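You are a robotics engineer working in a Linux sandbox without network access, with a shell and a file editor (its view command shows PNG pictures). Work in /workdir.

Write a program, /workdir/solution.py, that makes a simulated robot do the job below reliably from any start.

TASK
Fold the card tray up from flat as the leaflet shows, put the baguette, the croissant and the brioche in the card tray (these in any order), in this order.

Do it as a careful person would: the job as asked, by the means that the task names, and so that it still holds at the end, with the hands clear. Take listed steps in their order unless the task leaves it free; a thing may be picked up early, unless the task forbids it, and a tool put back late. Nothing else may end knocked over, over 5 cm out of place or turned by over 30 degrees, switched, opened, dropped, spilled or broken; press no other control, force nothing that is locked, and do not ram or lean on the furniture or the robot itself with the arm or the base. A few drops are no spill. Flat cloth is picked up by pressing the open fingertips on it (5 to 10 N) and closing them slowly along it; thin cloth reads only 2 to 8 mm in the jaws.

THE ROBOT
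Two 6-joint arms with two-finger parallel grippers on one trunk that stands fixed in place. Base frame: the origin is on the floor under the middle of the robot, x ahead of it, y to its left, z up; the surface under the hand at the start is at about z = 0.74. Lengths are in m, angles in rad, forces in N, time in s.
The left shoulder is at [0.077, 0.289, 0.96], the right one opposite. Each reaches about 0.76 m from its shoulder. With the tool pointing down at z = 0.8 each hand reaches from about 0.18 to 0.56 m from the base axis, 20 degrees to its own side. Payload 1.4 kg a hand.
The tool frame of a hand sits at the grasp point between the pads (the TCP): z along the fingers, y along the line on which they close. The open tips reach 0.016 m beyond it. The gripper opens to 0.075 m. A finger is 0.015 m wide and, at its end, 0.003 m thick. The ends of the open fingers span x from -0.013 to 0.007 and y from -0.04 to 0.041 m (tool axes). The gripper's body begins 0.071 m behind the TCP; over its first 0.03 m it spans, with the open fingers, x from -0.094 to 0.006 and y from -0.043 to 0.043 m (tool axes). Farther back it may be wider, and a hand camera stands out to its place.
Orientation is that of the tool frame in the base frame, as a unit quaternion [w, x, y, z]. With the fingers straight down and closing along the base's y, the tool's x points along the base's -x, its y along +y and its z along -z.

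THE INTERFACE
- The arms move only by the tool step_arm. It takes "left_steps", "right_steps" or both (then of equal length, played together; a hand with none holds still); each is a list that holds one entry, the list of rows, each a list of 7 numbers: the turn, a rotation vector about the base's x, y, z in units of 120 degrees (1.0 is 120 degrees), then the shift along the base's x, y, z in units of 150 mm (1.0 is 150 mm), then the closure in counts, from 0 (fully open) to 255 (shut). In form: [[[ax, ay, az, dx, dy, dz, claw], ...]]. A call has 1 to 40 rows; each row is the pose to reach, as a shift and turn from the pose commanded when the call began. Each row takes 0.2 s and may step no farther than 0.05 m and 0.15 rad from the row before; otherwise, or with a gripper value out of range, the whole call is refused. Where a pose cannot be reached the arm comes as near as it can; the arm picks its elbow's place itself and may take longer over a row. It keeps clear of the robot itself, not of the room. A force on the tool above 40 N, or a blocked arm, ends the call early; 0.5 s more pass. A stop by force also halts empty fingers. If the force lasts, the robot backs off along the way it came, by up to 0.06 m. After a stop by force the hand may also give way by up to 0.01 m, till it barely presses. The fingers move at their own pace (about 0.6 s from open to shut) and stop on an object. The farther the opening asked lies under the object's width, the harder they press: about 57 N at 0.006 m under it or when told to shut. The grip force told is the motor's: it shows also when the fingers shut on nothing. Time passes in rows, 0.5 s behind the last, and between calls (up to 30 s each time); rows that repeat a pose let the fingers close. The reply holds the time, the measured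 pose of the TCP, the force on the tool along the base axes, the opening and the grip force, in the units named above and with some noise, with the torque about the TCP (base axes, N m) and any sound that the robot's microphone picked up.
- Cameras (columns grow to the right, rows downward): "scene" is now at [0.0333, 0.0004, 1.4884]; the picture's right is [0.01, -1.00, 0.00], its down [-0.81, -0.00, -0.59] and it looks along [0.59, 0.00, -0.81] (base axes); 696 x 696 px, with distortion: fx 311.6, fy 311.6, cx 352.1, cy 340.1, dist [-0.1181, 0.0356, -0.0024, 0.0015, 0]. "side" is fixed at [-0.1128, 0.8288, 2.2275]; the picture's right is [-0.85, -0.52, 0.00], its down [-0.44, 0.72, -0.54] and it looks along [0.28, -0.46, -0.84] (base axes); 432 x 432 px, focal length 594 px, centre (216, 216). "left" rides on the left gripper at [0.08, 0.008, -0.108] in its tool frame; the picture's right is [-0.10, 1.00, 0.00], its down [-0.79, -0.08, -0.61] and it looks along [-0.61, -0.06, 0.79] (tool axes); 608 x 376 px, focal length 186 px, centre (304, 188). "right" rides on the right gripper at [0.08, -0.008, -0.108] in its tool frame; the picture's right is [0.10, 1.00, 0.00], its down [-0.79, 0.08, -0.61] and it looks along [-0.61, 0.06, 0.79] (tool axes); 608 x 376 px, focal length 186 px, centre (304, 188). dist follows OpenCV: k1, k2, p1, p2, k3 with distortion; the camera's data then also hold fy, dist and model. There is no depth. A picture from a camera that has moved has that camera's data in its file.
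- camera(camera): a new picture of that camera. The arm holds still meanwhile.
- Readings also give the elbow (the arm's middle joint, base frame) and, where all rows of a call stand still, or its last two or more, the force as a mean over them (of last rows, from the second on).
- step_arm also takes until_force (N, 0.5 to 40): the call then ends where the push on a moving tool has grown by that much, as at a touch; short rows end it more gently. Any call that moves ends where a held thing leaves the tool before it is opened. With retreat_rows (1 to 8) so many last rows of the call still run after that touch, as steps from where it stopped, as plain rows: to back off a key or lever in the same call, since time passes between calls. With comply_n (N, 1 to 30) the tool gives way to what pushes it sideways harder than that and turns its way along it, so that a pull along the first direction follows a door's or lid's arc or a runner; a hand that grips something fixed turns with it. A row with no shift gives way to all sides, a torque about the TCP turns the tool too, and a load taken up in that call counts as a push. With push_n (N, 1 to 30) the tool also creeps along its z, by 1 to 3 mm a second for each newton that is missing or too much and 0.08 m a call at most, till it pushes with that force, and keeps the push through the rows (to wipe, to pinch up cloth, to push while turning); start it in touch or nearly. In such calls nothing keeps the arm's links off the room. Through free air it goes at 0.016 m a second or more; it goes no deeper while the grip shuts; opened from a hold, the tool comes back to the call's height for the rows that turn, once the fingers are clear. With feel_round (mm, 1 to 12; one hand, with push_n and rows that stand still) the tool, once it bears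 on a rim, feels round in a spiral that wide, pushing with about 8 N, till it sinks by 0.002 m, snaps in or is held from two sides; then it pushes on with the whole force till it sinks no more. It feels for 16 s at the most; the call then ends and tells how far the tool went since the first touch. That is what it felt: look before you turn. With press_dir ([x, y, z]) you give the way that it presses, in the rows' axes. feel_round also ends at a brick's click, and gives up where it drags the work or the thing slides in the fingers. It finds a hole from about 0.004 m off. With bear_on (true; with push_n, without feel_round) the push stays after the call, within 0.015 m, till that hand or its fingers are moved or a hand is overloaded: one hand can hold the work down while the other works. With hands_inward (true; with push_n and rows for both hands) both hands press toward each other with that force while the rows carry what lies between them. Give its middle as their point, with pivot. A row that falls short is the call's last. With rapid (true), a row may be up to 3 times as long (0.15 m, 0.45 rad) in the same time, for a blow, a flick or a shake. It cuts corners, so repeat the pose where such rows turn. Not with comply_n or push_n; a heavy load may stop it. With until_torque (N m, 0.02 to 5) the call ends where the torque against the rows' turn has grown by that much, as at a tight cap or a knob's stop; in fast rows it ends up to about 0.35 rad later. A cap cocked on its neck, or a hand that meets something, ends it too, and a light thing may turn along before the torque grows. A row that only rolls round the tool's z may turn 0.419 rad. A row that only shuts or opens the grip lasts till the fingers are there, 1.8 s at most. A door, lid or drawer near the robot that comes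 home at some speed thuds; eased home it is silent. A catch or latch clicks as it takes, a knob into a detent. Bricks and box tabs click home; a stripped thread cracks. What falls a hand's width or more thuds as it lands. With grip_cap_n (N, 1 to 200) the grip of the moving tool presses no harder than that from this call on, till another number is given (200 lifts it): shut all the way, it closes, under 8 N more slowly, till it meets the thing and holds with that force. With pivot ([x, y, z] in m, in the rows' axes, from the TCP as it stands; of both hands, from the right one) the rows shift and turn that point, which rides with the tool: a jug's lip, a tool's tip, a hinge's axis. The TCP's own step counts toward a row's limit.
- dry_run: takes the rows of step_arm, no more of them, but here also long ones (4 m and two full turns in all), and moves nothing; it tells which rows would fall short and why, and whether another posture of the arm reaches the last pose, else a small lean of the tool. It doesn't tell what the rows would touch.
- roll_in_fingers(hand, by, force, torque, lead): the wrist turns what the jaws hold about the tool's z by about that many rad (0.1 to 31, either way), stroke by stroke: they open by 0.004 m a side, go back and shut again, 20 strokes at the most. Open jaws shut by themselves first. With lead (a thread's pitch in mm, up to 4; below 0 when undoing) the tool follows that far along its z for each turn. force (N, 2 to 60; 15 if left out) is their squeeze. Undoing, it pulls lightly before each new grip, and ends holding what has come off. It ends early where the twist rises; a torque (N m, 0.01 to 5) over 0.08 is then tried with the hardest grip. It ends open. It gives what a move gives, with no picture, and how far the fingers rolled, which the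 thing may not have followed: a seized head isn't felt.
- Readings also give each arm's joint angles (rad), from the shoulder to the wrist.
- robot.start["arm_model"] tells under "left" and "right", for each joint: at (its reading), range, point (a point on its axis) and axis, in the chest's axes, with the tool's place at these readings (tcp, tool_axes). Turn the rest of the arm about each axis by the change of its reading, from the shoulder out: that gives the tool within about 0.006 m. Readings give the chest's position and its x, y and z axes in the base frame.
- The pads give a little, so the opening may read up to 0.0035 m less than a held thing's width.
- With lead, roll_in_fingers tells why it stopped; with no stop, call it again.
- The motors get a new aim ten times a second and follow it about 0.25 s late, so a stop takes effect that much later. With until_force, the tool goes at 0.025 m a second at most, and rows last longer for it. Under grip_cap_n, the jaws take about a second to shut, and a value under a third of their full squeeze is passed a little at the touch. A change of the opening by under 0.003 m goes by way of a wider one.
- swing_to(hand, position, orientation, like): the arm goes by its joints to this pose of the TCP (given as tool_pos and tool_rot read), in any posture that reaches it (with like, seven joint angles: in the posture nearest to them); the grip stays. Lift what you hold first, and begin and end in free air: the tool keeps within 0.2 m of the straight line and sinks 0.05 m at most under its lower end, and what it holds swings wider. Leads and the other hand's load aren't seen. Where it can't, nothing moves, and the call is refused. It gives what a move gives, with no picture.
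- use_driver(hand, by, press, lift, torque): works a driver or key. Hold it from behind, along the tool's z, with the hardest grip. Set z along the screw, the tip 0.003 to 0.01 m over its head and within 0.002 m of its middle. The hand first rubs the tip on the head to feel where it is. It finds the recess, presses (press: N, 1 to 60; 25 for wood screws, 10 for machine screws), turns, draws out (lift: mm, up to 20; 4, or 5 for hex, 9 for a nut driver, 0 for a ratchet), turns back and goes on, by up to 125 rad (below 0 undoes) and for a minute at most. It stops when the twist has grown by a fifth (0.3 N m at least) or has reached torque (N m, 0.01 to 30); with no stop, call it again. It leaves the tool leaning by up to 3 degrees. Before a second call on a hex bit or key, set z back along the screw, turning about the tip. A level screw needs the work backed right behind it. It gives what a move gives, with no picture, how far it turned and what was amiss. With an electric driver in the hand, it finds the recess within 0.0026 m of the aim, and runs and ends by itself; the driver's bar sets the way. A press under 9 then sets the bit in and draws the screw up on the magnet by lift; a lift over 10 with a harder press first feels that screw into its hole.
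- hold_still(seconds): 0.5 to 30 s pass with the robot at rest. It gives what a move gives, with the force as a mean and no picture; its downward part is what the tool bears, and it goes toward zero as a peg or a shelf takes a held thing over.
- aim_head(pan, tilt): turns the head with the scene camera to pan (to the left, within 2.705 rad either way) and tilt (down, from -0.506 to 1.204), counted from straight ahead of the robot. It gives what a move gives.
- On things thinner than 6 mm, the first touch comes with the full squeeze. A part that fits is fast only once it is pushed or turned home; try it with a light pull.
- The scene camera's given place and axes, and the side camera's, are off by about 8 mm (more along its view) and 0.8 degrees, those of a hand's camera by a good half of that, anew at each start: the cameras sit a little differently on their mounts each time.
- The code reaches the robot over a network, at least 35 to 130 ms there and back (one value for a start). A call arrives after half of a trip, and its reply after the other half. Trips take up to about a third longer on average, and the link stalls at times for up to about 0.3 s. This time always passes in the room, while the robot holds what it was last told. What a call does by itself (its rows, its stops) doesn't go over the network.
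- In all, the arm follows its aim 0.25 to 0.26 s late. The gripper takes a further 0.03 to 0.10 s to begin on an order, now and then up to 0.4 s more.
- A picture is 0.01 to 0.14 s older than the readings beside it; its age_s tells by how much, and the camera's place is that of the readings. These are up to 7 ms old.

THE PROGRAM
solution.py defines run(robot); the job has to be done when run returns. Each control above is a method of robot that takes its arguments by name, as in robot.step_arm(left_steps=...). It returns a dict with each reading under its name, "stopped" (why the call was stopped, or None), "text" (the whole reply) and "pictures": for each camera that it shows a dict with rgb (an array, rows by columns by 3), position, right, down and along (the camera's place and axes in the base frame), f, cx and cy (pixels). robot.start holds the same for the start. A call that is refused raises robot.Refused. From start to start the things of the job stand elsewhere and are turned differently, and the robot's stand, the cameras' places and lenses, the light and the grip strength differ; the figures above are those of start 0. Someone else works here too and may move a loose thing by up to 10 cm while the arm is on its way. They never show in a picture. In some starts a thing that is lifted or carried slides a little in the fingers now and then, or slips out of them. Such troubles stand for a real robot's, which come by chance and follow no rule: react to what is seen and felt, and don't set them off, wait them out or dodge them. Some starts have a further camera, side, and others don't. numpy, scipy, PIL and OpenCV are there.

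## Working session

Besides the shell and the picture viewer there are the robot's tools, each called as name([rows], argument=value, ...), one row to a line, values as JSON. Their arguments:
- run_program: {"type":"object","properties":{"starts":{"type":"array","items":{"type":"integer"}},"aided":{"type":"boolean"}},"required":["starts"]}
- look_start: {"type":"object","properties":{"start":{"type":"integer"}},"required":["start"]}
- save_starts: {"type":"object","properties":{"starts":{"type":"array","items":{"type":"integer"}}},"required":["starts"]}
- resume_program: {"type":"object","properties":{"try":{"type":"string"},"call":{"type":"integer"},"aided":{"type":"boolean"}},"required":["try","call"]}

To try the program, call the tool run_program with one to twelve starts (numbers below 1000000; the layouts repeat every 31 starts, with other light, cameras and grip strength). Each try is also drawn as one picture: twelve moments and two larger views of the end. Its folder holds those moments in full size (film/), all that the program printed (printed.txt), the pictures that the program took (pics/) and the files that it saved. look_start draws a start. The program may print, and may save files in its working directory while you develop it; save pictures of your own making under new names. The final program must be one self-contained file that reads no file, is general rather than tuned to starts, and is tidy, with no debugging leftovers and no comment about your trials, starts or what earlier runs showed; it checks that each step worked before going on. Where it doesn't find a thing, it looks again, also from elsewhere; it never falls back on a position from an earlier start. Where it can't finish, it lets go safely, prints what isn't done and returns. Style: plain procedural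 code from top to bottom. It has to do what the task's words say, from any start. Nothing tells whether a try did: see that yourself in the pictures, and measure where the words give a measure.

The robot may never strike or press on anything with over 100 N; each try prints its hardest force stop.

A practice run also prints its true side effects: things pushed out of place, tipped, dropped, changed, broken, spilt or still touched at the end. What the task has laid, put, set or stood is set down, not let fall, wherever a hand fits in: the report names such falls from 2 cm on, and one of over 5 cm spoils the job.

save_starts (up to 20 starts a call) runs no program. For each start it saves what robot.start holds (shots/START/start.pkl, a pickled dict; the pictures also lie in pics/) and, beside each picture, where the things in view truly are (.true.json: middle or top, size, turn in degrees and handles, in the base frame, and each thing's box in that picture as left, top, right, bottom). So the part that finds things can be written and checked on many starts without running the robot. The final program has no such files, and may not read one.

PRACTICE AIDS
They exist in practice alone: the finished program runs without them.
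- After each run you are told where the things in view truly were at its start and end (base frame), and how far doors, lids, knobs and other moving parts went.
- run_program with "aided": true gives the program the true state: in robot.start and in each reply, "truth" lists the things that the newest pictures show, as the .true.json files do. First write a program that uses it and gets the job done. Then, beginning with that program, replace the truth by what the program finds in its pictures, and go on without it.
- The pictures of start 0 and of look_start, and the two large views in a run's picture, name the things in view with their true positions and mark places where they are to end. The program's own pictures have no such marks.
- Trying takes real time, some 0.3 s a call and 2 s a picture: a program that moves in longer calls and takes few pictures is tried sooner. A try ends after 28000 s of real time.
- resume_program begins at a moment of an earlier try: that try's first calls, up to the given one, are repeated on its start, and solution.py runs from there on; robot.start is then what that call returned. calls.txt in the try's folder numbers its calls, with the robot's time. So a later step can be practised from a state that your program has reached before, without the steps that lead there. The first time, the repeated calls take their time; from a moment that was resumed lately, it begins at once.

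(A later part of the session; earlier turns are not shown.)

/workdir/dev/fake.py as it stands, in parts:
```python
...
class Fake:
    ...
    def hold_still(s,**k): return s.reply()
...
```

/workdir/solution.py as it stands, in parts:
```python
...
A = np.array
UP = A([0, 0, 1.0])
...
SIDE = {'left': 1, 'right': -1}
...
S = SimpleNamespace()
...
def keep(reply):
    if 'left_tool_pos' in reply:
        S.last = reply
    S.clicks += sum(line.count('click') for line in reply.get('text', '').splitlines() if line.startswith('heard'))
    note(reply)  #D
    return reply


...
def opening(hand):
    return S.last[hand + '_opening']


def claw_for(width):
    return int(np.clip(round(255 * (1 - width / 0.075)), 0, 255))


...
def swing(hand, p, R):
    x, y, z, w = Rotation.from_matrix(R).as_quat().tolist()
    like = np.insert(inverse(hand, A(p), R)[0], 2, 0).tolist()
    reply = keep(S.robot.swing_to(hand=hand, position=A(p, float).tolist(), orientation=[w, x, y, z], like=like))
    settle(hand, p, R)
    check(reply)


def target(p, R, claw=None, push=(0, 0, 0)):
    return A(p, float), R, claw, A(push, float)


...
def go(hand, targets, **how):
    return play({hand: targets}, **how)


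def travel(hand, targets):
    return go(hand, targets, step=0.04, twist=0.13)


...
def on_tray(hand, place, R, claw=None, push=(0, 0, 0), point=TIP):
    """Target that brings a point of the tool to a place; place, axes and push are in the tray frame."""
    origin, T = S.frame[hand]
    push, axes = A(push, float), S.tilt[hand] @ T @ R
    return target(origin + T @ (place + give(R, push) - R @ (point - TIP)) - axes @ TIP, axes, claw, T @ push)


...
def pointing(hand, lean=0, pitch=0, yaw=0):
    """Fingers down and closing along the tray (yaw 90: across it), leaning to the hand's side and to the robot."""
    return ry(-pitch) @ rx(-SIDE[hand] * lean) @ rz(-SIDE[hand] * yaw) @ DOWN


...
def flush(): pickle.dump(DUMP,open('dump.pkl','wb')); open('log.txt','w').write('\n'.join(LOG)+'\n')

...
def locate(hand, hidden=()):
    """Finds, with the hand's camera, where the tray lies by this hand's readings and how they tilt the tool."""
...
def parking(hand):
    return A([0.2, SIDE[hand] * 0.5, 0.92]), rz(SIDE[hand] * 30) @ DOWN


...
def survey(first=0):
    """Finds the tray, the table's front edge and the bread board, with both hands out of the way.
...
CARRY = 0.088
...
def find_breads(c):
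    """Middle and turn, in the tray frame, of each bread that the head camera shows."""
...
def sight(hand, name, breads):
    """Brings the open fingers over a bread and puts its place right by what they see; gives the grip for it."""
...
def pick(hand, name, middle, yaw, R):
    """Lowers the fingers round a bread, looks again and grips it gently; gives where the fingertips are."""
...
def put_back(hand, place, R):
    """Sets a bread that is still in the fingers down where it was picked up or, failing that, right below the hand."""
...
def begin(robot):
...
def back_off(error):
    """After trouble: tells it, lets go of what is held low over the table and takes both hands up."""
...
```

```bash
cd /workdir; cat b.sh; cat src/e_run.py | sed -n '/^def begin/,$p'; sed -n '/^def fit_tray/,/^def calibrate/p' src/b_see.py; grep -n "def first_look" -A22 src/*.py
```

```text
./mk.sh src/a_arm.py src/dbg.py src/b_see.py src/c_fold.py src/d_bread.py src/e_run.py "$@"
def begin(robot):
    S.robot, S.clicks, S.head_turned = robot, 0, False
    # Where the tray and the board's home are, and how far the head camera sees things amiss.
    S.tray, S.board_home, S.by_edge, S.bias = None, None, True, np.zeros(3)
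    # The creases' angles, those being folded, what stands up, whether the tray is finished, and the breads not yet in it.
    S.angle = {crease[0]: 0 for _, creases in PANELS.values() for crease in creases}
    S.unsure, S.standing, S.loading, S.missing = set(), set(), False, list(BREADS)
    # For each hand: its command, the pose and push meant by it, its camera's mount and white, its readings' errors.
    S.aim, S.claw, S.goal, S.push, S.wound, S.eye, S.white = {}, {}, {}, {}, {}, {}, {}
    S.tilt, S.height = {hand: np.eye(3) for hand in SIDE}, {hand: 0 for hand in SIDE}
    keep(robot.start)
    for hand in SIDE:
        settle(hand, *measured(hand))
        S.claw[hand] = claw_for(opening(hand))


def back_off(error):
    """After trouble: tells it, lets go of what is held low over the table and takes both hands up."""
    print('Backing off at %.0f s: %s' % (S.last['t'], error))
    for hand in SIDE:
        p, R = measured(hand)
        settle(hand, p, R)
        if 0.001 < opening(hand) < 0.06 and p[2] < 0.83:
            keep(S.robot.step_arm(**{hand + '_steps': [[[0] * 6 + [claw_for(opening(hand) + 0.015)]] * 5]}))
            S.claw[hand] = claw_for(opening(hand))
    for hand in SIDE:
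        p, R = measured(hand)
        for way in ([0, 0, 0.07], [0.02, 0, 0.07], [-0.02, 0, 0.07]):
            try:
                swing(hand, *forward(hand, in_range(inverse(hand, p + way, R, 0.945)[0])))
                break
            except (Trouble, S.robot.Refused):
                continue


def attempt(step, *args, distance=None):
    """Does a step, with the tray first shifted to the distance if one is given.

    After trouble it looks and begins anew, in the end with the tray at another distance.
    """
    for k, extra in enumerate((0, 0, 0.012, 0.022, 0.006, -0.01)):
        try:
            survey()
            if distance:
                x, nearer, farther = distance
                make_room(x)
                shift(x + extra, *((nearer, farther, 3) if k == 0 else (0.007, 0.011, 2.5)))
            log('STEP', step.__name__, args)  #D
            step(*args)
            S.unsure.clear()
            return
        except (Trouble, S.robot.Refused, ValueError) as error:
            trouble(step.__name__); flush()  #D
            reason = str(error)
            back_off(error)
    raise Trouble(reason)


def run(robot):
    begin(robot)
    undone = []
    try:
        for hand in SIDE:
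            swing(hand, *parking(hand))
        attempt(first_look)
        least = S.edge + S.bias[0] + 0.04
        x = max(0.385, least)
        attempt(fold_wall, -1, distance=(max(0.375, least), 0.007, 0.01))
        attempt(fold_wall, 1, distance=(x, 0.008, 0.022))
        for step, hand in ((fold_ears, 'left'), (fold_ears, 'right'), (fold_end, 'right'), (fold_end, 'left')):
            attempt(step, hand, distance=(x, 0.014, 0.025))
    except (Trouble, robot.Refused) as error:
        undone.append('the tray is not folded (%s)' % error)
    for step in (clear_up, return_board, load, return_board) if S.loading else ():
        try:
            attempt(step)
        except Trouble as error:
            print('Giving up a step: %s' % error)
    undone += ['the %s was not seen in the tray' % name for name in S.missing]
    if S.board_home is not None and np.linalg.norm(S.board_home[0] - S.board[0]) > 0.04:
        undone.append('the bread board is not back in its place')
    flush()  #D
    print('Not done: ' + '; '.join(undone) if undone else 'Done: the tray is folded and the breads are in it.')
def fit_tray(c, pose, pivot, spread, reach, hidden=()):
    """The camera's pose in the tray frame and the creases' angles, or None.

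    The camera may turn about the pivot and shift by about spread. What the hidden shapes cover is left out.
    """
    c['white'] = white_of(c, silhouette(c, pose, S.angle))
    card, wood, level = materials(c)
    for points, image in product(hidden, (card, wood)):
        cv2.fillConvexPoly(image, np.int32(hull_of(project(c, points, pose))), 0)
    loose = [name for name, angle in S.angle.items() if name[0] in ('wall', 'ear') and angle and not S.loading]

    def guess(x):
        Q = turn_of(x[:3])
        return (pose[0] @ Q.T, pivot + Q @ (pose[1] - pivot) + x[3:6]), {
            **S.angle, **{name: S.angle[name] + change for name, change in zip(loose, x[6:])}}

    def misses(x):
        view, bent = guess(x)
        points = np.vstack([folded(name, bent) for name in known()])[index]
        return np.sum((project(c, points, view) - seen) * normal, 1)

    def cost(x):
        miss = misses(x) / softness
        return np.r_[np.sign(miss) * np.sqrt(np.log1p(miss ** 2)), x / scale]

    scale = np.r_[spread, [5] * len(loose)]
    x, view = np.zeros(len(scale)), slide(c, pose, S.angle, np.float32(0.4 * card - wood), reach)
    for width, softness in ((10, 5), (10, 1.7), (7, 1.2), (4, 0.7), (2.5, 0.5)):
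        index, seen, normal = edges(c, view, guess(x)[1], wood, level, width)
        x = least_squares(cost, x, x_scale=scale, max_nfev=12).x
        view = guess(x)[0]
    mask = cv2.erode(silhouette(c, *guess(x), known()), np.ones((5, 5)))
    log('   fit',(abs(misses(x)) < 1).sum(),len(index),round(float((mask * wood).sum() / (mask * card).sum()),3),np.degrees(x[:3]).round(1),(x[3:6]*1000).round(1),x[6:].round())  #D
    S.dbg=guess(x),seen  #D
    enough = 120 if c['name'] == 'scene' else 5 if hidden else 40
    foreign = 0.2 if hidden else 1.5 if S.loading else 0.06
    if (abs(misses(x)) < 1).sum() < enough or (mask * wood).sum() > foreign * (mask * card).sum():
        return None
    return guess(x)


def apex(rgb, guess):
    """The pixel at the end of a dark finger that points up in the picture."""
    x, y = int(guess[0]) - 25, int(guess[1]) - 25
    patch = cv2.resize(rgb[y:y + 55, x:x + 50].max(2).astype(np.float32), None, fx=6, fy=6, interpolation=cv2.INTER_CUBIC)
    dark = patch < (np.percentile(patch[-40:], 10) + np.percentile(patch[:90], 50)) / 2
    labels = cv2.connectedComponents(dark.astype(np.uint8))[1]
    rows, columns = np.nonzero(labels == np.bincount(labels[-3], dark[-3]).argmax())
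    return A([x, y]) + (A([columns[rows < rows.min() + 9].mean(), rows.min()]) + 0.5) / 6 - 0.5


def calibrate(hand):
src/c_fold.py:245:def first_look():
src/c_fold.py-246-    """Sets the head camera right by what the left hand sees from close by."""
src/c_fold.py-247-    travel('left', [on_tray('left', A([0, 0, z]), S.tray[1].T @ pointing('left', 15, 10), 0) for z in (0.13, 0.07)])
src/c_fold.py-248-    locate('left')
src/c_fold.py-249-    S.bias += (S.frame['left'][0] - S.tray[0]) * [1, 1, 0]
src/c_fold.py-250-    log('bias', S.bias, S.edge)  #D
src/c_fold.py-251-
src/c_fold.py-252-
src/c_fold.py-253-# ---------------------------------------------------------------- folding
src/c_fold.py-254-
src/c_fold.py-255-def stroke(hand, axis, side, crease, sideways, R):
src/c_fold.py-256-    """Helpers that place the back of the inner finger by its way out from a crease and its height."""
src/c_fold.py-257-    out = np.eye(3)[axis] * side
src/c_fold.py-258-    base = out * crease + np.eye(3)[1 - axis] * sideways
src/c_fold.py-259-    inward = -np.sign(out @ R[:, 1])
src/c_fold.py-260-
src/c_fold.py-261-    def point(width):
src/c_fold.py-262-        return TIP + [0, inward * (width / 2 + 0.0025), 0]
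src/c_fold.py-263-
src/c_fold.py-264-    def aim(d, z, push_out=0, push_up=0, width=0, axes=R):
src/c_fold.py-265-        return on_tray(hand, base + d * out + z * UP, axes, claw_for(width), push_out * out + push_up * UP, point(width))
src/c_fold.py-266-
src/c_fold.py-267-    def tip():
```

```bash
cd /workdir; cat > dev/x_grip.py <<'EOF'


def close_on(hand, name):
    def rd(tag):
        print('   %s t %.1f open %.1f force %.1f %s' % (tag, S.last['t'], opening(hand) * 1000, S.last[hand + '_gripper_force'], (S.last.get('stopped') or '')[:45]))
    if S.method == 1:
        reply = go(hand, [target(*S.goal[hand], 255)], least=8, grip_cap_n=3); rd('shut3')
        for _ in range(4):
            reply = keep(S.robot.hold_still(seconds=0.6)); rd(' hold')
        return reply
    for width in ((0.052, 0.0425, 0.039) if S.method == 0 else (0.054, 0.049, 0.0445, 0.041)):
        reply = go(hand, [target(*S.goal[hand], claw_for(width))], least=2, grip_cap_n=200); rd('pos %.1f' % (width * 1000))
        if width < 0.045:
            for _ in range(2):
                reply = keep(S.robot.hold_still(seconds=0.5)); rd(' hold')
        if S.method == 0 and width < 0.045 and reply[hand + '_gripper_force'] > 2.6:
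            break
    return reply


def run(robot):
    import os
    begin(robot)
    k = int(os.path.basename(os.getcwd()).split('start')[-1]) if 'start' in os.getcwd() else int(robot.start['left_tool_pos'][0] * 1e4)
    S.method = k % 3
    print('METHOD', S.method, os.getcwd())
    for hand in SIDE:
        swing(hand, *parking(hand))
    breads = find_breads(survey())
    hand, name = 'right', 'croissant'
    S.frame[hand] = (S.tray[0] - [0, 0, 0.0], S.tray[1])
    travel(hand, [on_tray(hand, z * UP, S.tray[1].T @ pointing(hand, 15, 10), 0) for z in (0.13, 0.08)])
    locate(hand)
    for again in range(2):
        try:
            take, leave, berth = sight(hand, name, breads)
            place = pick(hand, name, *breads[name], take)
            r = go(hand, [on_tray(hand, A([*place[:2], CARRY]), take)], step=0.015)
            r = keep(robot.hold_still(seconds=8))
            print('  lifted open %.1f force %.1f' % (opening(hand) * 1000, r[hand + '_gripper_force']))
            put_back(hand, place, take)
        except Trouble as error:
            print('  trouble', error)
            back_off(error)
    flush()
    raise SystemError('grip test only')
EOF
./b.sh dev/x_grip.py; tail -5 solution.py; python3 -m pyflakes solution.py | head; cat mk.sh
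```

```text
        except Trouble as error:
            print('  trouble', error)
            back_off(error)
    flush()
    raise SystemError('grip test only')
#!/bin/sh
cd /workdir; cat "$@" > solution.py; python3 -m py_compile solution.py
python3.13: No module named pyflakes
```

run_program(starts=[0,1,2,9,10,11,12,13,30], aided=true)

```text
start 0: the program crashed; ended at 19 s after 18 calls; force stops 0; side effects: none; picture: runs/094_start0/film.png
truly, at the start (base frame, m): card tray middle [0.397, 0.194, 0.741], turned -101.0 degrees; baguette middle [0.378, -0.218, 0.77], turned -10.0 degrees; card tray inside top [0.401, 0.193, 0.742], turned -101.0 degrees; croissant middle [0.551, -0.247, 0.771], turned -10.0 degrees; brioche middle [0.458, -0.262, 0.78], turned -10.0 degrees; card tray right front ear middle [0.263, 0.069, 0.741], turned to 0.0 degrees (shut 90.0, open 0.0); card tray right outer wall middle [0.373, 0.064, 0.741], turned to 0.0 degrees (shut 90.0, open 0.0); card tray right wall top middle [0.368, 0.04, 0.741], turned to 0.0 degrees (shut 90.0, open 0.0); card tray right inner wall middle [0.364, 0.016, 0.741], turned to 0.0 degrees (shut 90.0, open 0.0); wooden bread board middle [0.465, -0.233, 0.746], turned -10.0 degrees; card tray front wall middle [0.289, 0.215, 0.741], turned to 0.0 degrees (shut 90.0, open 0.0); card tray right back ear middle [0.477, 0.028, 0.741], turned to 0.0 degrees (shut 90.0, open 0.0); card tray back wall middle [0.506, 0.174, 0.741], turned to 0.0 degrees (shut 90.0, open 0.0); card tray left outer wall middle [0.422, 0.325, 0.741], turned to 0.0 degrees (shut 90.0, open 0.0); card tray left front ear middle [0.318, 0.36, 0.741], turned to 0.0 degrees (shut 90.0, open 0.0); card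 tray left wall top middle [0.427, 0.349, 0.741], turned to 0.0 degrees (shut 90.0, open 0.0)
truly, at the end (base frame, m): card tray middle [0.397, 0.194, 0.741], turned -101.0 degrees; baguette middle [0.378, -0.218, 0.77], turned -10.0 degrees; card tray inside top [0.401, 0.193, 0.742], turned -101.0 degrees; croissant middle [0.551, -0.247, 0.771], turned -10.0 degrees; brioche middle [0.458, -0.262, 0.78], turned -10.0 degrees; card tray right outer wall middle [0.373, 0.064, 0.741], turned to 0.0 degrees (shut 90.0, open 0.0); card tray front wall middle [0.289, 0.215, 0.741], turned to 0.0 degrees (shut 90.0, open 0.0); card tray right wall top middle [0.368, 0.04, 0.741], turned to 0.0 degrees (shut 90.0, open 0.0); card tray right front ear middle [0.263, 0.069, 0.741], turned to 0.0 degrees (shut 90.0, open 0.0); card tray right inner wall middle [0.364, 0.016, 0.741], turned to 0.0 degrees (shut 90.0, open 0.0); card tray back wall middle [0.506, 0.174, 0.741], turned to 0.0 degrees (shut 90.0, open 0.0); card tray right back ear middle [0.477, 0.028, 0.741], turned to 0.0 degrees (shut 90.0, open 0.0); card tray left outer wall middle [0.422, 0.325, 0.741], turned to 0.0 degrees (shut 90.0, open 0.0); card tray left wall top middle [0.427, 0.349, 0.741], turned to 0.0 degrees (shut 90.0, open 0.0); card tray left front ear middle [0.318, 0.36, 0.741], turned to 0.0 degrees (shut 90.0, open 0.0); card tray left inner wall middle [0.431, 0.372, 0.741], turned to 0.0 degrees (shut 90.0, open 0.0)
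truly, parts that move: card tray right front ear turns from 90 (shut) to 0 (open) degrees: 0 at the start, 0 to 0 on the way, 0 at the end; card tray right outer wall turns from 90 (shut) to 0 (open) degrees: 0 at the start, 0 to 0 on the way, 0 at the end; card tray right wall top turns from 90 (shut) to 0 (open) degrees: 0 at the start, 0 to 0 on the way, 0 at the end; card tray right inner wall turns from 90 (shut) to 0 (open) degrees: 0 at the start, 0 to 0 on the way, 0 at the end; card tray front wall turns from 90 (shut) to 0 (open) degrees: 0 at the start, 0 to 0 on the way, 0 at the end; card tray right back ear turns from 90 (shut) to 0 (open) degrees: 0 at the start, 0 to 0 on the way, 0 at the end; card tray back wall turns from 90 (shut) to 0 (open) degrees: 0 at the start, 0 to 0 on the way, 0 at the end; card tray left outer wall turns from 90 (shut) to 0 (open) degrees: 0 at the start, 0 to 0 on the way, 0 at the end
METHOD 0 /workdir/runs/094_start0
  trouble the croissant is out of reach
Backing off at 14 s: the croissant is out of reach
  trouble the croissant is out of reach
Backing off at 17 s: the croissant is out of reach
Traceback (most recent call last):
  File "solution.py", line 1873, in run
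    raise SystemError('grip test only')
SystemError: grip test only

start 1: the program crashed; ended at 90 s after 70 calls; force stops 0; side effects: none; picture: runs/094_start1/film.png
truly, at the start (base frame, m): card tray middle [0.413, 0.098, 0.741], turned -84.0 degrees; baguette middle [0.496, -0.276, 0.77], turned -59.0 degrees; card tray inside top [0.417, 0.098, 0.742], turned -84.0 degrees; croissant middle [0.587, -0.426, 0.771], turned -59.0 degrees; brioche middle [0.515, -0.365, 0.78], turned -59.0 degrees; card tray front wall middle [0.303, 0.086, 0.741], turned to 0.0 degrees (shut 90.0, open 0.0); card tray right front ear middle [0.32, -0.061, 0.741], turned to 0.0 degrees (shut 90.0, open 0.0); card tray right outer wall middle [0.427, -0.035, 0.741], turned to 0.0 degrees (shut 90.0, open 0.0); card tray right wall top middle [0.43, -0.059, 0.741], turned to 0.0 degrees (shut 90.0, open 0.0); card tray right inner wall middle [0.432, -0.083, 0.741], turned to 0.0 degrees (shut 90.0, open 0.0); card tray left front ear middle [0.289, 0.233, 0.741], turned to 0.0 degrees (shut 90.0, open 0.0); card tray left outer wall middle [0.4, 0.23, 0.741], turned to 0.0 degrees (shut 90.0, open 0.0); card tray left wall top middle [0.397, 0.254, 0.741], turned to 0.0 degrees (shut 90.0, open 0.0); card tray back wall middle [0.523, 0.109, 0.741], turned to 0.0 degrees (shut 90.0, open 0.0); card tray right back ear middle [0.537, -0.038, 0.741], turned to 0.0 degrees (shut 90.0, open 0.0); card tray left inner wall middle [0.394, 0.278, 0.741], turned to 0.0 degrees (shut 90.0, open 0.0)
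truly, at the end (base frame, m): card tray middle [0.413, 0.098, 0.741], turned -84.0 degrees; baguette middle [0.496, -0.276, 0.77], turned -59.0 degrees; card tray inside top [0.417, 0.098, 0.742], turned -84.0 degrees; croissant middle [0.58, -0.43, 0.771], turned -65.0 degrees; brioche middle [0.513, -0.363, 0.78], turned -58.0 degrees; wooden bread board middle [0.542, -0.351, 0.746], turned -59.0 degrees; card tray left front ear middle [0.289, 0.233, 0.741], turned to 0.0 degrees (shut 90.0, open 0.0); card tray left inner wall middle [0.394, 0.278, 0.741], turned to 0.0 degrees (shut 90.0, open 0.0); card tray left wall top middle [0.397, 0.254, 0.741], turned to 0.0 degrees (shut 90.0, open 0.0); card tray left outer wall middle [0.4, 0.23, 0.741], turned to 0.0 degrees (shut 90.0, open 0.0); card tray right inner wall middle [0.432, -0.083, 0.741], turned to 0.0 degrees (shut 90.0, open 0.0); card tray right back ear middle [0.537, -0.038, 0.741], turned to 0.0 degrees (shut 90.0, open 0.0); card tray right wall top middle [0.43, -0.059, 0.741], turned to 0.0 degrees (shut 90.0, open 0.0); card tray left back ear middle [0.506, 0.256, 0.741], turned to 0.0 degrees (shut 90.0, open 0.0); card tray right outer wall middle [0.427, -0.035, 0.741], turned to 0.0 degrees (shut 90.0, open 0.0)
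truly, parts that move: card tray front wall turns from 90 (shut) to 0 (open) degrees: 0 at the start, 0 to 0 on the way, 0 at the end; card tray right front ear turns from 90 (shut) to 0 (open) degrees: 0 at the start, 0 to 0 on the way, 0 at the end; card tray right outer wall turns from 90 (shut) to 0 (open) degrees: 0 at the start, 0 to 0 on the way, 0 at the end; card tray right wall top turns from 90 (shut) to 0 (open) degrees: 0 at the start, 0 to 0 on the way, 0 at the end; card tray right inner wall turns from 90 (shut) to 0 (open) degrees: 0 at the start, 0 to 0 on the way, 0 at the end; card tray left front ear turns from 90 (shut) to 0 (open) degrees: 0 at the start, 0 to 0 on the way, 0 at the end; card tray left outer wall turns from 90 (shut) to 0 (open) degrees: 0 at the start, 0 to 0 on the way, 0 at the end; card tray left wall top turns from 90 (shut) to 0 (open) degrees: 0 at the start, 0 to 0 on the way, 0 at the end
METHOD 1 /workdir/runs/094_start1
   shut3 t 30.4 open 44.9 force 3.1 
    hold t 31.6 open 44.9 force 3.0 
    hold t 32.8 open 44.9 force 3.0 
    hold t 33.9 open 44.9 force 2.8 
    hold t 35.1 open 44.9 force 2.3 
  lifted open 44.9 force 3.7
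   shut3 t 66.0 open 48.3 force 9.3 
    hold t 67.2 open 43.0 force 3.7 
    hold t 68.4 open 43.0 force 4.1 
    hold t 69.5 open 43.0 force 4.2 
    hold t 70.7 open 43.0 force 3.7 
  lifted open 43.0 force 3.9
Traceback (most recent call last):
  File "solution.py", line 1873, in run
    raise SystemError('grip test only')
SystemError: grip test only

start 2: the program crashed; ended at 18 s after 18 calls; force stops 0; side effects: none; picture: runs/094_start2/film.png
truly, at the start (base frame, m): card tray middle [0.482, 0.202, 0.741], turned 85.0 degrees; baguette middle [0.509, -0.163, 0.77], turned -121.0 degrees; card tray inside top [0.478, 0.202, 0.742], turned 85.0 degrees; croissant middle [0.418, -0.313, 0.771], turned -121.0 degrees; brioche middle [0.439, -0.221, 0.78], turned -121.0 degrees; card tray left back ear middle [0.36, 0.065, 0.741], turned to 0.0 degrees (shut 90.0, open 0.0); card tray back wall middle [0.372, 0.212, 0.741], turned to 0.0 degrees (shut 90.0, open 0.0); card tray left wall top middle [0.467, 0.045, 0.741], turned to 0.0 degrees (shut 90.0, open 0.0); card tray left outer wall middle [0.47, 0.07, 0.741], turned to 0.0 degrees (shut 90.0, open 0.0); card tray left inner wall middle [0.465, 0.021, 0.741], turned to 0.0 degrees (shut 90.0, open 0.0); wooden bread board middle [0.463, -0.238, 0.746], turned -121.0 degrees; card tray right back ear middle [0.387, 0.359, 0.741], turned to 0.0 degrees (shut 90.0, open 0.0); card tray left front ear middle [0.577, 0.045, 0.741], turned to 0.0 degrees (shut 90.0, open 0.0); card tray right outer wall middle [0.494, 0.334, 0.741], turned to 0.0 degrees (shut 90.0, open 0.0); card tray front wall middle [0.592, 0.192, 0.741], turned to 0.0 degrees (shut 90.0, open 0.0)
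truly, at the end (base frame, m): card tray middle [0.482, 0.202, 0.741], turned 85.0 degrees; baguette middle [0.509, -0.163, 0.77], turned -121.0 degrees; card tray inside top [0.478, 0.202, 0.742], turned 85.0 degrees; croissant middle [0.418, -0.313, 0.771], turned -121.0 degrees; brioche middle [0.439, -0.221, 0.78], turned -121.0 degrees; card tray left back ear middle [0.36, 0.065, 0.741], turned to 0.0 degrees (shut 90.0, open 0.0); card tray left outer wall middle [0.47, 0.07, 0.741], turned to 0.0 degrees (shut 90.0, open 0.0); card tray left wall top middle [0.467, 0.045, 0.741], turned to 0.0 degrees (shut 90.0, open 0.0); card tray back wall middle [0.372, 0.212, 0.741], turned to 0.0 degrees (shut 90.0, open 0.0); card tray left inner wall middle [0.465, 0.021, 0.741], turned to 0.0 degrees (shut 90.0, open 0.0); card tray left front ear middle [0.577, 0.045, 0.741], turned to 0.0 degrees (shut 90.0, open 0.0); card tray front wall middle [0.592, 0.192, 0.741], turned to 0.0 degrees (shut 90.0, open 0.0); card tray right outer wall middle [0.494, 0.334, 0.741], turned to 0.0 degrees (shut 90.0, open 0.0); card tray right back ear middle [0.387, 0.359, 0.741], turned to 0.0 degrees (shut 90.0, open 0.0); card tray right wall top middle [0.496, 0.359, 0.741], turned to 0.0 degrees (shut 90.0, open 0.0); card tray right inner wall middle [0.499, 0.383, 0.741], turned to 0.0 degrees (shut 90.0, open 0.0)
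truly, parts that move: card tray left back ear turns from 90 (shut) to 0 (open) degrees: 0 at the start, 0 to 0 on the way, 0 at the end; card tray back wall turns from 90 (shut) to 0 (open) degrees: 0 at the start, 0 to 0 on the way, 0 at the end; card tray left wall top turns from 90 (shut) to 0 (open) degrees: 0 at the start, 0 to 0 on the way, 0 at the end; card tray left outer wall turns from 90 (shut) to 0 (open) degrees: 0 at the start, 0 to 0 on the way, 0 at the end; card tray left inner wall turns from 90 (shut) to 0 (open) degrees: 0 at the start, 0 to 0 on the way, 0 at the end; card tray right back ear turns from 90 (shut) to 0 (open) degrees: 0 at the start, 0 to 0 on the way, 0 at the end; card tray left front ear turns from 90 (shut) to 0 (open) degrees: 0 at the start, 0 to 0 on the way, 0 at the end; card tray right outer wall turns from 90 (shut) to 0 (open) degrees: 0 at the start, 0 to 0 on the way, 0 at the end
METHOD 2 /workdir/runs/094_start2
  trouble the croissant is out of reach
Backing off at 14 s: the croissant is out of reach
  trouble the croissant is out of reach
Backing off at 16 s: the croissant is out of reach
Traceback (most recent call last):
  File "solution.py", line 1873, in run
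    raise SystemError('grip test only')
SystemError: grip test only

start 9: the program crashed; ended at 84 s after 84 calls; force stops 0; side effects: none; picture: runs/094_start9/film.png
truly, at the start (base frame, m): card tray middle [0.427, 0.175, 0.741], turned -96.0 degrees; baguette middle [0.533, -0.173, 0.77], turned -158.0 degrees; card tray inside top [0.431, 0.174, 0.742], turned -96.0 degrees; croissant middle [0.371, -0.238, 0.771], turned -158.0 degrees; brioche middle [0.442, -0.177, 0.78], turned -158.0 degrees; card tray front wall middle [0.317, 0.187, 0.741], turned to 0.0 degrees (shut 90.0, open 0.0); card tray right front ear middle [0.303, 0.04, 0.741], turned to 0.0 degrees (shut 90.0, open 0.0); card tray right outer wall middle [0.413, 0.043, 0.741], turned to 0.0 degrees (shut 90.0, open 0.0); card tray right wall top middle [0.41, 0.019, 0.741], turned to 0.0 degrees (shut 90.0, open 0.0); card tray left front ear middle [0.335, 0.334, 0.741], turned to 0.0 degrees (shut 90.0, open 0.0); card tray left outer wall middle [0.442, 0.307, 0.741], turned to 0.0 degrees (shut 90.0, open 0.0); card tray right inner wall middle [0.407, -0.005, 0.741], turned to 0.0 degrees (shut 90.0, open 0.0); card tray left wall top middle [0.444, 0.331, 0.741], turned to 0.0 degrees (shut 90.0, open 0.0); card tray back wall middle [0.537, 0.163, 0.741], turned to 0.0 degrees (shut 90.0, open 0.0); card tray left inner wall middle [0.447, 0.355, 0.741], turned to 0.0 degrees (shut 90.0, open 0.0); card tray right back ear middle [0.519, 0.016, 0.741], turned to 0.0 degrees (shut 90.0, open 0.0)
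truly, at the end (base frame, m): card tray middle [0.427, 0.175, 0.741], turned -96.0 degrees; baguette middle [0.533, -0.173, 0.77], turned -158.0 degrees; card tray inside top [0.431, 0.174, 0.742], turned -96.0 degrees; croissant middle [0.373, -0.236, 0.771], turned -157.0 degrees; brioche middle [0.442, -0.177, 0.78], turned -158.0 degrees; wooden bread board middle [0.452, -0.206, 0.746], turned -158.0 degrees; card tray right inner wall middle [0.407, -0.005, 0.741], turned to 0.0 degrees (shut 90.0, open 0.0); card tray right wall top middle [0.41, 0.019, 0.741], turned to 0.0 degrees (shut 90.0, open 0.0); card tray left front ear middle [0.335, 0.334, 0.741], turned to 0.0 degrees (shut 90.0, open 0.0); card tray right front ear middle [0.303, 0.04, 0.741], turned to 0.0 degrees (shut 90.0, open 0.0); card tray right outer wall middle [0.413, 0.043, 0.741], turned to 0.0 degrees (shut 90.0, open 0.0); card tray right back ear middle [0.519, 0.016, 0.741], turned to 0.0 degrees (shut 90.0, open 0.0); card tray left inner wall middle [0.447, 0.355, 0.741], turned to 0.0 degrees (shut 90.0, open 0.0); card tray left wall top middle [0.444, 0.331, 0.741], turned to 0.0 degrees (shut 90.0, open 0.0); card tray left outer wall middle [0.442, 0.307, 0.741], turned to 0.0 degrees (shut 90.0, open 0.0); card tray front wall middle [0.317, 0.187, 0.741], turned to 0.0 degrees (shut 90.0, open 0.0)
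truly, parts that move: card tray front wall turns from 90 (shut) to 0 (open) degrees: 0 at the start, 0 to 0 on the way, 0 at the end; card tray right front ear turns from 90 (shut) to 0 (open) degrees: 0 at the start, 0 to 0 on the way, 0 at the end; card tray right outer wall turns from 90 (shut) to 0 (open) degrees: 0 at the start, 0 to 0 on the way, 0 at the end; card tray right wall top turns from 90 (shut) to 0 (open) degrees: 0 at the start, 0 to 0 on the way, 0 at the end; card tray left front ear turns from 90 (shut) to 0 (open) degrees: 0 at the start, 0 to 0 on the way, 0 at the end; card tray left outer wall turns from 90 (shut) to 0 (open) degrees: 0 at the start, 0 to 0 on the way, 0 at the end; card tray right inner wall turns from 90 (shut) to 0 (open) degrees: 0 at the start, 0 to 0 on the way, 0 at the end; card tray left wall top turns from 90 (shut) to 0 (open) degrees: 0 at the start, 0 to 0 on the way, 0 at the end
METHOD 0 /workdir/runs/094_start9
   pos 52.0 t 26.4 open 52.2 force 0.1 
   pos 42.5 t 27.8 open 46.2 force 0.1 stopped in row 2 (right hand): the held thing
    hold t 28.9 open 43.7 force 2.5 
    hold t 29.9 open 39.9 force 4.4 
  lifted open 43.0 force 0.0
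   pos 52.0 t 59.3 open 51.4 force 0.1 
   pos 42.5 t 60.3 open 43.0 force 1.7 
    hold t 61.3 open 43.0 force 1.7 
    hold t 62.3 open 43.0 force 1.4 
   pos 39.0 t 63.6 open 41.6 force 0.6 stopped in row 2 (right hand): the held thing
    hold t 64.6 open 39.5 force 3.6 
    hold t 65.7 open 39.5 force 4.2 
  lifted open 39.5 force 4.2
Traceback (most recent call last):
  File "solution.py", line 1873, in run
    raise SystemError('grip test only')
SystemError: grip test only

start 10: the program crashed; ended at 89 s after 85 calls; force stops 0; side effects: none; picture: runs/094_start10/film.png
truly, at the start (base frame, m): card tray middle [0.423, 0.191, 0.741], turned -89.0 degrees; baguette middle [0.392, -0.198, 0.77], turned -36.0 degrees; card tray inside top [0.427, 0.191, 0.742], turned -89.0 degrees; croissant middle [0.534, -0.3, 0.771], turned -36.0 degrees; brioche middle [0.444, -0.273, 0.78], turned -36.0 degrees; card tray right front ear middle [0.316, 0.041, 0.741], turned to 0.0 degrees (shut 90.0, open 0.0); card tray front wall middle [0.312, 0.189, 0.741], turned to 0.0 degrees (shut 90.0, open 0.0); card tray right outer wall middle [0.425, 0.058, 0.741], turned to 0.0 degrees (shut 90.0, open 0.0); card tray right wall top middle [0.426, 0.034, 0.741], turned to 0.0 degrees (shut 90.0, open 0.0); card tray right inner wall middle [0.426, 0.01, 0.741], turned to 0.0 degrees (shut 90.0, open 0.0); card tray right back ear middle [0.534, 0.045, 0.741], turned to 0.0 degrees (shut 90.0, open 0.0); card tray back wall middle [0.533, 0.193, 0.741], turned to 0.0 degrees (shut 90.0, open 0.0); card tray left front ear middle [0.311, 0.337, 0.741], turned to 0.0 degrees (shut 90.0, open 0.0); card tray left outer wall middle [0.42, 0.324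, 0.741], turned to 0.0 degrees (shut 90.0, open 0.0); card tray left wall top middle [0.42, 0.348, 0.741], turned to 0.0 degrees (shut 90.0, open 0.0); card tray left inner wall middle [0.419, 0.372, 0.741], turned to 0.0 degrees (shut 90.0, open 0.0)
truly, at the end (base frame, m): card tray middle [0.423, 0.191, 0.741], turned -89.0 degrees; baguette middle [0.392, -0.198, 0.77], turned -36.0 degrees; card tray inside top [0.427, 0.191, 0.742], turned -89.0 degrees; croissant middle [0.52, -0.31, 0.771], turned -38.0 degrees; brioche middle [0.444, -0.272, 0.78], turned -36.0 degrees; wooden bread board middle [0.463, -0.249, 0.746], turned -36.0 degrees; card tray left front ear middle [0.311, 0.337, 0.741], turned to 0.0 degrees (shut 90.0, open 0.0); card tray left inner wall middle [0.419, 0.372, 0.741], turned to 0.0 degrees (shut 90.0, open 0.0); card tray left wall top middle [0.42, 0.348, 0.741], turned to 0.0 degrees (shut 90.0, open 0.0); card tray left outer wall middle [0.42, 0.324, 0.741], turned to 0.0 degrees (shut 90.0, open 0.0); card tray front wall middle [0.312, 0.189, 0.741], turned to 0.0 degrees (shut 90.0, open 0.0); card tray right inner wall middle [0.426, 0.01, 0.741], turned to 0.0 degrees (shut 90.0, open 0.0); card tray right wall top middle [0.426, 0.034, 0.741], turned to 0.0 degrees (shut 90.0, open 0.0); card tray right back ear middle [0.534, 0.045, 0.741], turned to 0.0 degrees (shut 90.0, open 0.0); card tray left back ear middle [0.529, 0.341, 0.741], turned to 0.0 degrees (shut 90.0, open 0.0); card tray right outer wall middle [0.425, 0.058, 0.741], turned to 0.0 degrees (shut 90.0, open 0.0)
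truly, parts that move: card tray right front ear turns from 90 (shut) to 0 (open) degrees: 0 at the start, 0 to 0 on the way, 0 at the end; card tray front wall turns from 90 (shut) to 0 (open) degrees: 0 at the start, 0 to 0 on the way, 0 at the end; card tray right outer wall turns from 90 (shut) to 0 (open) degrees: 0 at the start, 0 to 0 on the way, 0 at the end; card tray right wall top turns from 90 (shut) to 0 (open) degrees: 0 at the start, 0 to 0 on the way, 0 at the end; card tray right inner wall turns from 90 (shut) to 0 (open) degrees: 0 at the start, 0 to 0 on the way, 0 at the end; card tray right back ear turns from 90 (shut) to 0 (open) degrees: 0 at the start, 0 to 0 on the way, 0 at the end; card tray back wall turns from 90 (shut) to 0 (open) degrees: 0 at the start, 0 to 0 on the way, 0 at the end; card tray left front ear turns from 90 (shut) to 0 (open) degrees: 0 at the start, 0 to 0 on the way, 0 at the end
METHOD 1 /workdir/runs/094_start10
   shut3 t 31.3 open 48.2 force 1.4 
    hold t 32.5 open 44.6 force 2.2 
    hold t 33.6 open 44.6 force 2.1 
    hold t 34.8 open 44.6 force 2.2 
    hold t 35.9 open 44.6 force 2.4 
  lifted open 44.6 force 2.6
   shut3 t 65.7 open 52.5 force 0.1 
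    hold t 66.9 open 45.2 force 1.6 
    hold t 68.0 open 45.2 force 2.6 
    hold t 69.2 open 45.2 force 1.9 
    hold t 70.3 open 45.2 force 2.1 
  lifted open 45.2 force 2.4
Traceback (most recent call last):
  File "solution.py", line 1873, in run
    raise SystemError('grip test only')
SystemError: grip test only

start 11: the program crashed; ended at 19 s after 18 calls; force stops 0; side effects: none; picture: runs/094_start11/film.png
truly, at the start (base frame, m): card tray middle [0.407, 0.211, 0.741], turned -115.0 degrees; baguette middle [0.299, -0.279, 0.77], turned 28.0 degrees; card tray inside top [0.411, 0.209, 0.742], turned -115.0 degrees; croissant middle [0.454, -0.196, 0.771], turned 28.0 degrees; brioche middle [0.389, -0.264, 0.78], turned 28.0 degrees; card tray right outer wall middle [0.35, 0.091, 0.741], turned to 0.0 degrees (shut 90.0, open 0.0); card tray right front ear middle [0.245, 0.124, 0.741], turned to 0.0 degrees (shut 90.0, open 0.0); card tray right wall top middle [0.34, 0.069, 0.741], turned to 0.0 degrees (shut 90.0, open 0.0); card tray right inner wall middle [0.33, 0.047, 0.741], turned to 0.0 degrees (shut 90.0, open 0.0); wooden bread board middle [0.377, -0.237, 0.746], turned 28.0 degrees; card tray front wall middle [0.307, 0.258, 0.741], turned to 0.0 degrees (shut 90.0, open 0.0); card tray right back ear middle [0.442, 0.03, 0.741], turned to 0.0 degrees (shut 90.0, open 0.0); card tray back wall middle [0.507, 0.163, 0.741], turned to 0.0 degrees (shut 90.0, open 0.0); card tray left outer wall middle [0.464, 0.331, 0.741], turned to 0.0 degrees (shut 90.0, open 0.0); card tray left front ear middle [0.372, 0.391, 0.741], turned to 0.0 degrees (shut 90.0, open 0.0); card tray left wall top middle [0.475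, 0.353, 0.741], turned to 0.0 degrees (shut 90.0, open 0.0)
truly, at the end (base frame, m): card tray middle [0.407, 0.211, 0.741], turned -115.0 degrees; baguette middle [0.299, -0.279, 0.77], turned 28.0 degrees; card tray inside top [0.411, 0.209, 0.742], turned -115.0 degrees; croissant middle [0.454, -0.196, 0.771], turned 28.0 degrees; brioche middle [0.389, -0.264, 0.78], turned 28.0 degrees; card tray right outer wall middle [0.35, 0.091, 0.741], turned to 0.0 degrees (shut 90.0, open 0.0); card tray right wall top middle [0.34, 0.069, 0.741], turned to 0.0 degrees (shut 90.0, open 0.0); card tray right inner wall middle [0.33, 0.047, 0.741], turned to 0.0 degrees (shut 90.0, open 0.0); card tray right front ear middle [0.245, 0.124, 0.741], turned to 0.0 degrees (shut 90.0, open 0.0); card tray right back ear middle [0.442, 0.03, 0.741], turned to 0.0 degrees (shut 90.0, open 0.0); card tray front wall middle [0.307, 0.258, 0.741], turned to 0.0 degrees (shut 90.0, open 0.0); card tray back wall middle [0.507, 0.163, 0.741], turned to 0.0 degrees (shut 90.0, open 0.0); card tray left outer wall middle [0.464, 0.331, 0.741], turned to 0.0 degrees (shut 90.0, open 0.0); card tray left wall top middle [0.475, 0.353, 0.741], turned to 0.0 degrees (shut 90.0, open 0.0); card tray left front ear middle [0.372, 0.391, 0.741], turned to 0.0 degrees (shut 90.0, open 0.0); card tray left back ear middle [0.569, 0.298, 0.741], turned to 0.0 degrees (shut 90.0, open 0.0)
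truly, parts that move: card tray right outer wall turns from 90 (shut) to 0 (open) degrees: 0 at the start, 0 to 0 on the way, 0 at the end; card tray right front ear turns from 90 (shut) to 0 (open) degrees: 0 at the start, 0 to 0 on the way, 0 at the end; card tray right wall top turns from 90 (shut) to 0 (open) degrees: 0 at the start, 0 to 0 on the way, 0 at the end; card tray right inner wall turns from 90 (shut) to 0 (open) degrees: 0 at the start, 0 to 0 on the way, 0 at the end; card tray front wall turns from 90 (shut) to 0 (open) degrees: 0 at the start, 0 to 0 on the way, 0 at the end; card tray right back ear turns from 90 (shut) to 0 (open) degrees: 0 at the start, 0 to 0 on the way, 0 at the end; card tray back wall turns from 90 (shut) to 0 (open) degrees: 0 at the start, 0 to 0 on the way, 0 at the end; card tray left outer wall turns from 90 (shut) to 0 (open) degrees: 0 at the start, 0 to 0 on the way, 0 at the end
METHOD 2 /workdir/runs/094_start11
  trouble the croissant is out of reach
Backing off at 14 s: the croissant is out of reach
  trouble the croissant is out of reach
Backing off at 17 s: the croissant is out of reach
Traceback (most recent call last):
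  File "solution.py", line 1873, in run
    raise SystemError('grip test only')
SystemError: grip test only

start 12: the program crashed; ended at 20 s after 18 calls; force stops 0; side effects: none; picture: runs/094_start12/film.png
truly, at the start (base frame, m): card tray middle [0.428, 0.195, 0.741], turned -105.0 degrees; baguette middle [0.387, -0.226, 0.77], turned 21.0 degrees; card tray inside top [0.432, 0.194, 0.742], turned -105.0 degrees; croissant middle [0.55, -0.163, 0.771], turned 21.0 degrees; brioche middle [0.478, -0.223, 0.78], turned 21.0 degrees; card tray right front ear middle [0.284, 0.081, 0.741], turned to 0.0 degrees (shut 90.0, open 0.0); card tray right outer wall middle [0.393, 0.067, 0.741], turned to 0.0 degrees (shut 90.0, open 0.0); card tray right wall top middle [0.387, 0.043, 0.741], turned to 0.0 degrees (shut 90.0, open 0.0); card tray right inner wall middle [0.381, 0.02, 0.741], turned to 0.0 degrees (shut 90.0, open 0.0); wooden bread board middle [0.469, -0.194, 0.746], turned 21.0 degrees; card tray front wall middle [0.321, 0.224, 0.741], turned to 0.0 degrees (shut 90.0, open 0.0); card tray right back ear middle [0.495, 0.024, 0.741], turned to 0.0 degrees (shut 90.0, open 0.0); card tray back wall middle [0.535, 0.166, 0.741], turned to 0.0 degrees (shut 90.0, open 0.0); card tray left outer wall middle [0.463, 0.324, 0.741], turned to 0.0 degrees (shut 90.0, open 0.0); card tray left front ear middle [0.362, 0.367, 0.741], turned to 0.0 degrees (shut 90.0, open 0.0); card tray left wall top middle [0.469, 0.347, 0.741], turned to 0.0 degrees (shut 90.0, open 0.0)
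truly, at the end (base frame, m): card tray middle [0.428, 0.195, 0.741], turned -105.0 degrees; baguette middle [0.387, -0.226, 0.77], turned 21.0 degrees; card tray inside top [0.432, 0.194, 0.742], turned -105.0 degrees; croissant middle [0.55, -0.163, 0.771], turned 21.0 degrees; brioche middle [0.478, -0.223, 0.78], turned 21.0 degrees; card tray right outer wall middle [0.393, 0.067, 0.741], turned to 0.0 degrees (shut 90.0, open 0.0); card tray right wall top middle [0.387, 0.043, 0.741], turned to 0.0 degrees (shut 90.0, open 0.0); card tray right inner wall middle [0.381, 0.02, 0.741], turned to 0.0 degrees (shut 90.0, open 0.0); card tray right front ear middle [0.284, 0.081, 0.741], turned to 0.0 degrees (shut 90.0, open 0.0); card tray front wall middle [0.321, 0.224, 0.741], turned to 0.0 degrees (shut 90.0, open 0.0); card tray right back ear middle [0.495, 0.024, 0.741], turned to 0.0 degrees (shut 90.0, open 0.0); card tray back wall middle [0.535, 0.166, 0.741], turned to 0.0 degrees (shut 90.0, open 0.0); card tray left outer wall middle [0.463, 0.324, 0.741], turned to 0.0 degrees (shut 90.0, open 0.0); card tray left wall top middle [0.469, 0.347, 0.741], turned to 0.0 degrees (shut 90.0, open 0.0); card tray left front ear middle [0.362, 0.367, 0.741], turned to 0.0 degrees (shut 90.0, open 0.0); card tray left inner wall middle [0.476, 0.37, 0.741], turned to 0.0 degrees (shut 90.0, open 0.0)
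truly, parts that move: card tray right front ear turns from 90 (shut) to 0 (open) degrees: 0 at the start, 0 to 0 on the way, 0 at the end; card tray right outer wall turns from 90 (shut) to 0 (open) degrees: 0 at the start, 0 to 0 on the way, 0 at the end; card tray right wall top turns from 90 (shut) to 0 (open) degrees: 0 at the start, 0 to 0 on the way, 0 at the end; card tray right inner wall turns from 90 (shut) to 0 (open) degrees: 0 at the start, 0 to 0 on the way, 0 at the end; card tray front wall turns from 90 (shut) to 0 (open) degrees: 0 at the start, 0 to 0 on the way, 0 at the end; card tray right back ear turns from 90 (shut) to 0 (open) degrees: 0 at the start, 0 to 0 on the way, 0 at the end; card tray back wall turns from 90 (shut) to 0 (open) degrees: 0 at the start, 0 to 0 on the way, 0 at the end; card tray left outer wall turns from 90 (shut) to 0 (open) degrees: 0 at the start, 0 to 0 on the way, 0 at the end
METHOD 0 /workdir/runs/094_start12
  trouble the croissant is out of reach
Backing off at 15 s: the croissant is out of reach
  trouble the croissant is out of reach
Backing off at 18 s: the croissant is out of reach
Traceback (most recent call last):
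  File "solution.py", line 1873, in run
    raise SystemError('grip test only')
SystemError: grip test only

start 13: the program crashed; ended at 19 s after 18 calls; force stops 0; side effects: none; picture: runs/094_start13/film.png
truly, at the start (base frame, m): card tray middle [0.461, 0.179, 0.741], turned -119.0 degrees; baguette middle [0.332, -0.232, 0.77], turned 3.0 degrees; card tray inside top [0.465, 0.177, 0.742], turned -119.0 degrees; croissant middle [0.507, -0.224, 0.771], turned 3.0 degrees; brioche middle [0.42, -0.258, 0.78], turned 3.0 degrees; card tray right front ear middle [0.294, 0.101, 0.741], turned to 0.0 degrees (shut 90.0, open 0.0); wooden bread board middle [0.42, -0.228, 0.746], turned 3.0 degrees; card tray right outer wall middle [0.397, 0.062, 0.741], turned to 0.0 degrees (shut 90.0, open 0.0); card tray right wall top middle [0.386, 0.041, 0.741], turned to 0.0 degrees (shut 90.0, open 0.0); card tray right inner wall middle [0.374, 0.02, 0.741], turned to 0.0 degrees (shut 90.0, open 0.0); card tray front wall middle [0.364, 0.232, 0.741], turned to 0.0 degrees (shut 90.0, open 0.0); card tray right back ear middle [0.486, -0.004, 0.741], turned to 0.0 degrees (shut 90.0, open 0.0); card tray back wall middle [0.558, 0.125, 0.741], turned to 0.0 degrees (shut 90.0, open 0.0); card tray left front ear middle [0.437, 0.361, 0.741], turned to 0.0 degrees (shut 90.0, open 0.0); card tray left outer wall middle [0.525, 0.295, 0.741], turned to 0.0 degrees (shut 90.0, open 0.0); card tray left wall top middle [0.537, 0.317, 0.741], turned to 0.0 degrees (shut 90.0, open 0.0)
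truly, at the end (base frame, m): card tray middle [0.461, 0.179, 0.741], turned -119.0 degrees; baguette middle [0.332, -0.232, 0.77], turned 3.0 degrees; card tray inside top [0.465, 0.177, 0.742], turned -119.0 degrees; croissant middle [0.507, -0.224, 0.771], turned 3.0 degrees; brioche middle [0.42, -0.258, 0.78], turned 3.0 degrees; card tray right outer wall middle [0.397, 0.062, 0.741], turned to 0.0 degrees (shut 90.0, open 0.0); card tray right wall top middle [0.386, 0.041, 0.741], turned to 0.0 degrees (shut 90.0, open 0.0); card tray right front ear middle [0.294, 0.101, 0.741], turned to 0.0 degrees (shut 90.0, open 0.0); card tray right inner wall middle [0.374, 0.02, 0.741], turned to 0.0 degrees (shut 90.0, open 0.0); card tray front wall middle [0.364, 0.232, 0.741], turned to 0.0 degrees (shut 90.0, open 0.0); card tray right back ear middle [0.486, -0.004, 0.741], turned to 0.0 degrees (shut 90.0, open 0.0); card tray back wall middle [0.558, 0.125, 0.741], turned to 0.0 degrees (shut 90.0, open 0.0); card tray left outer wall middle [0.525, 0.295, 0.741], turned to 0.0 degrees (shut 90.0, open 0.0); card tray left front ear middle [0.437, 0.361, 0.741], turned to 0.0 degrees (shut 90.0, open 0.0); card tray left wall top middle [0.537, 0.317, 0.741], turned to 0.0 degrees (shut 90.0, open 0.0); card tray left inner wall middle [0.548, 0.338, 0.741], turned to 0.0 degrees (shut 90.0, open 0.0)
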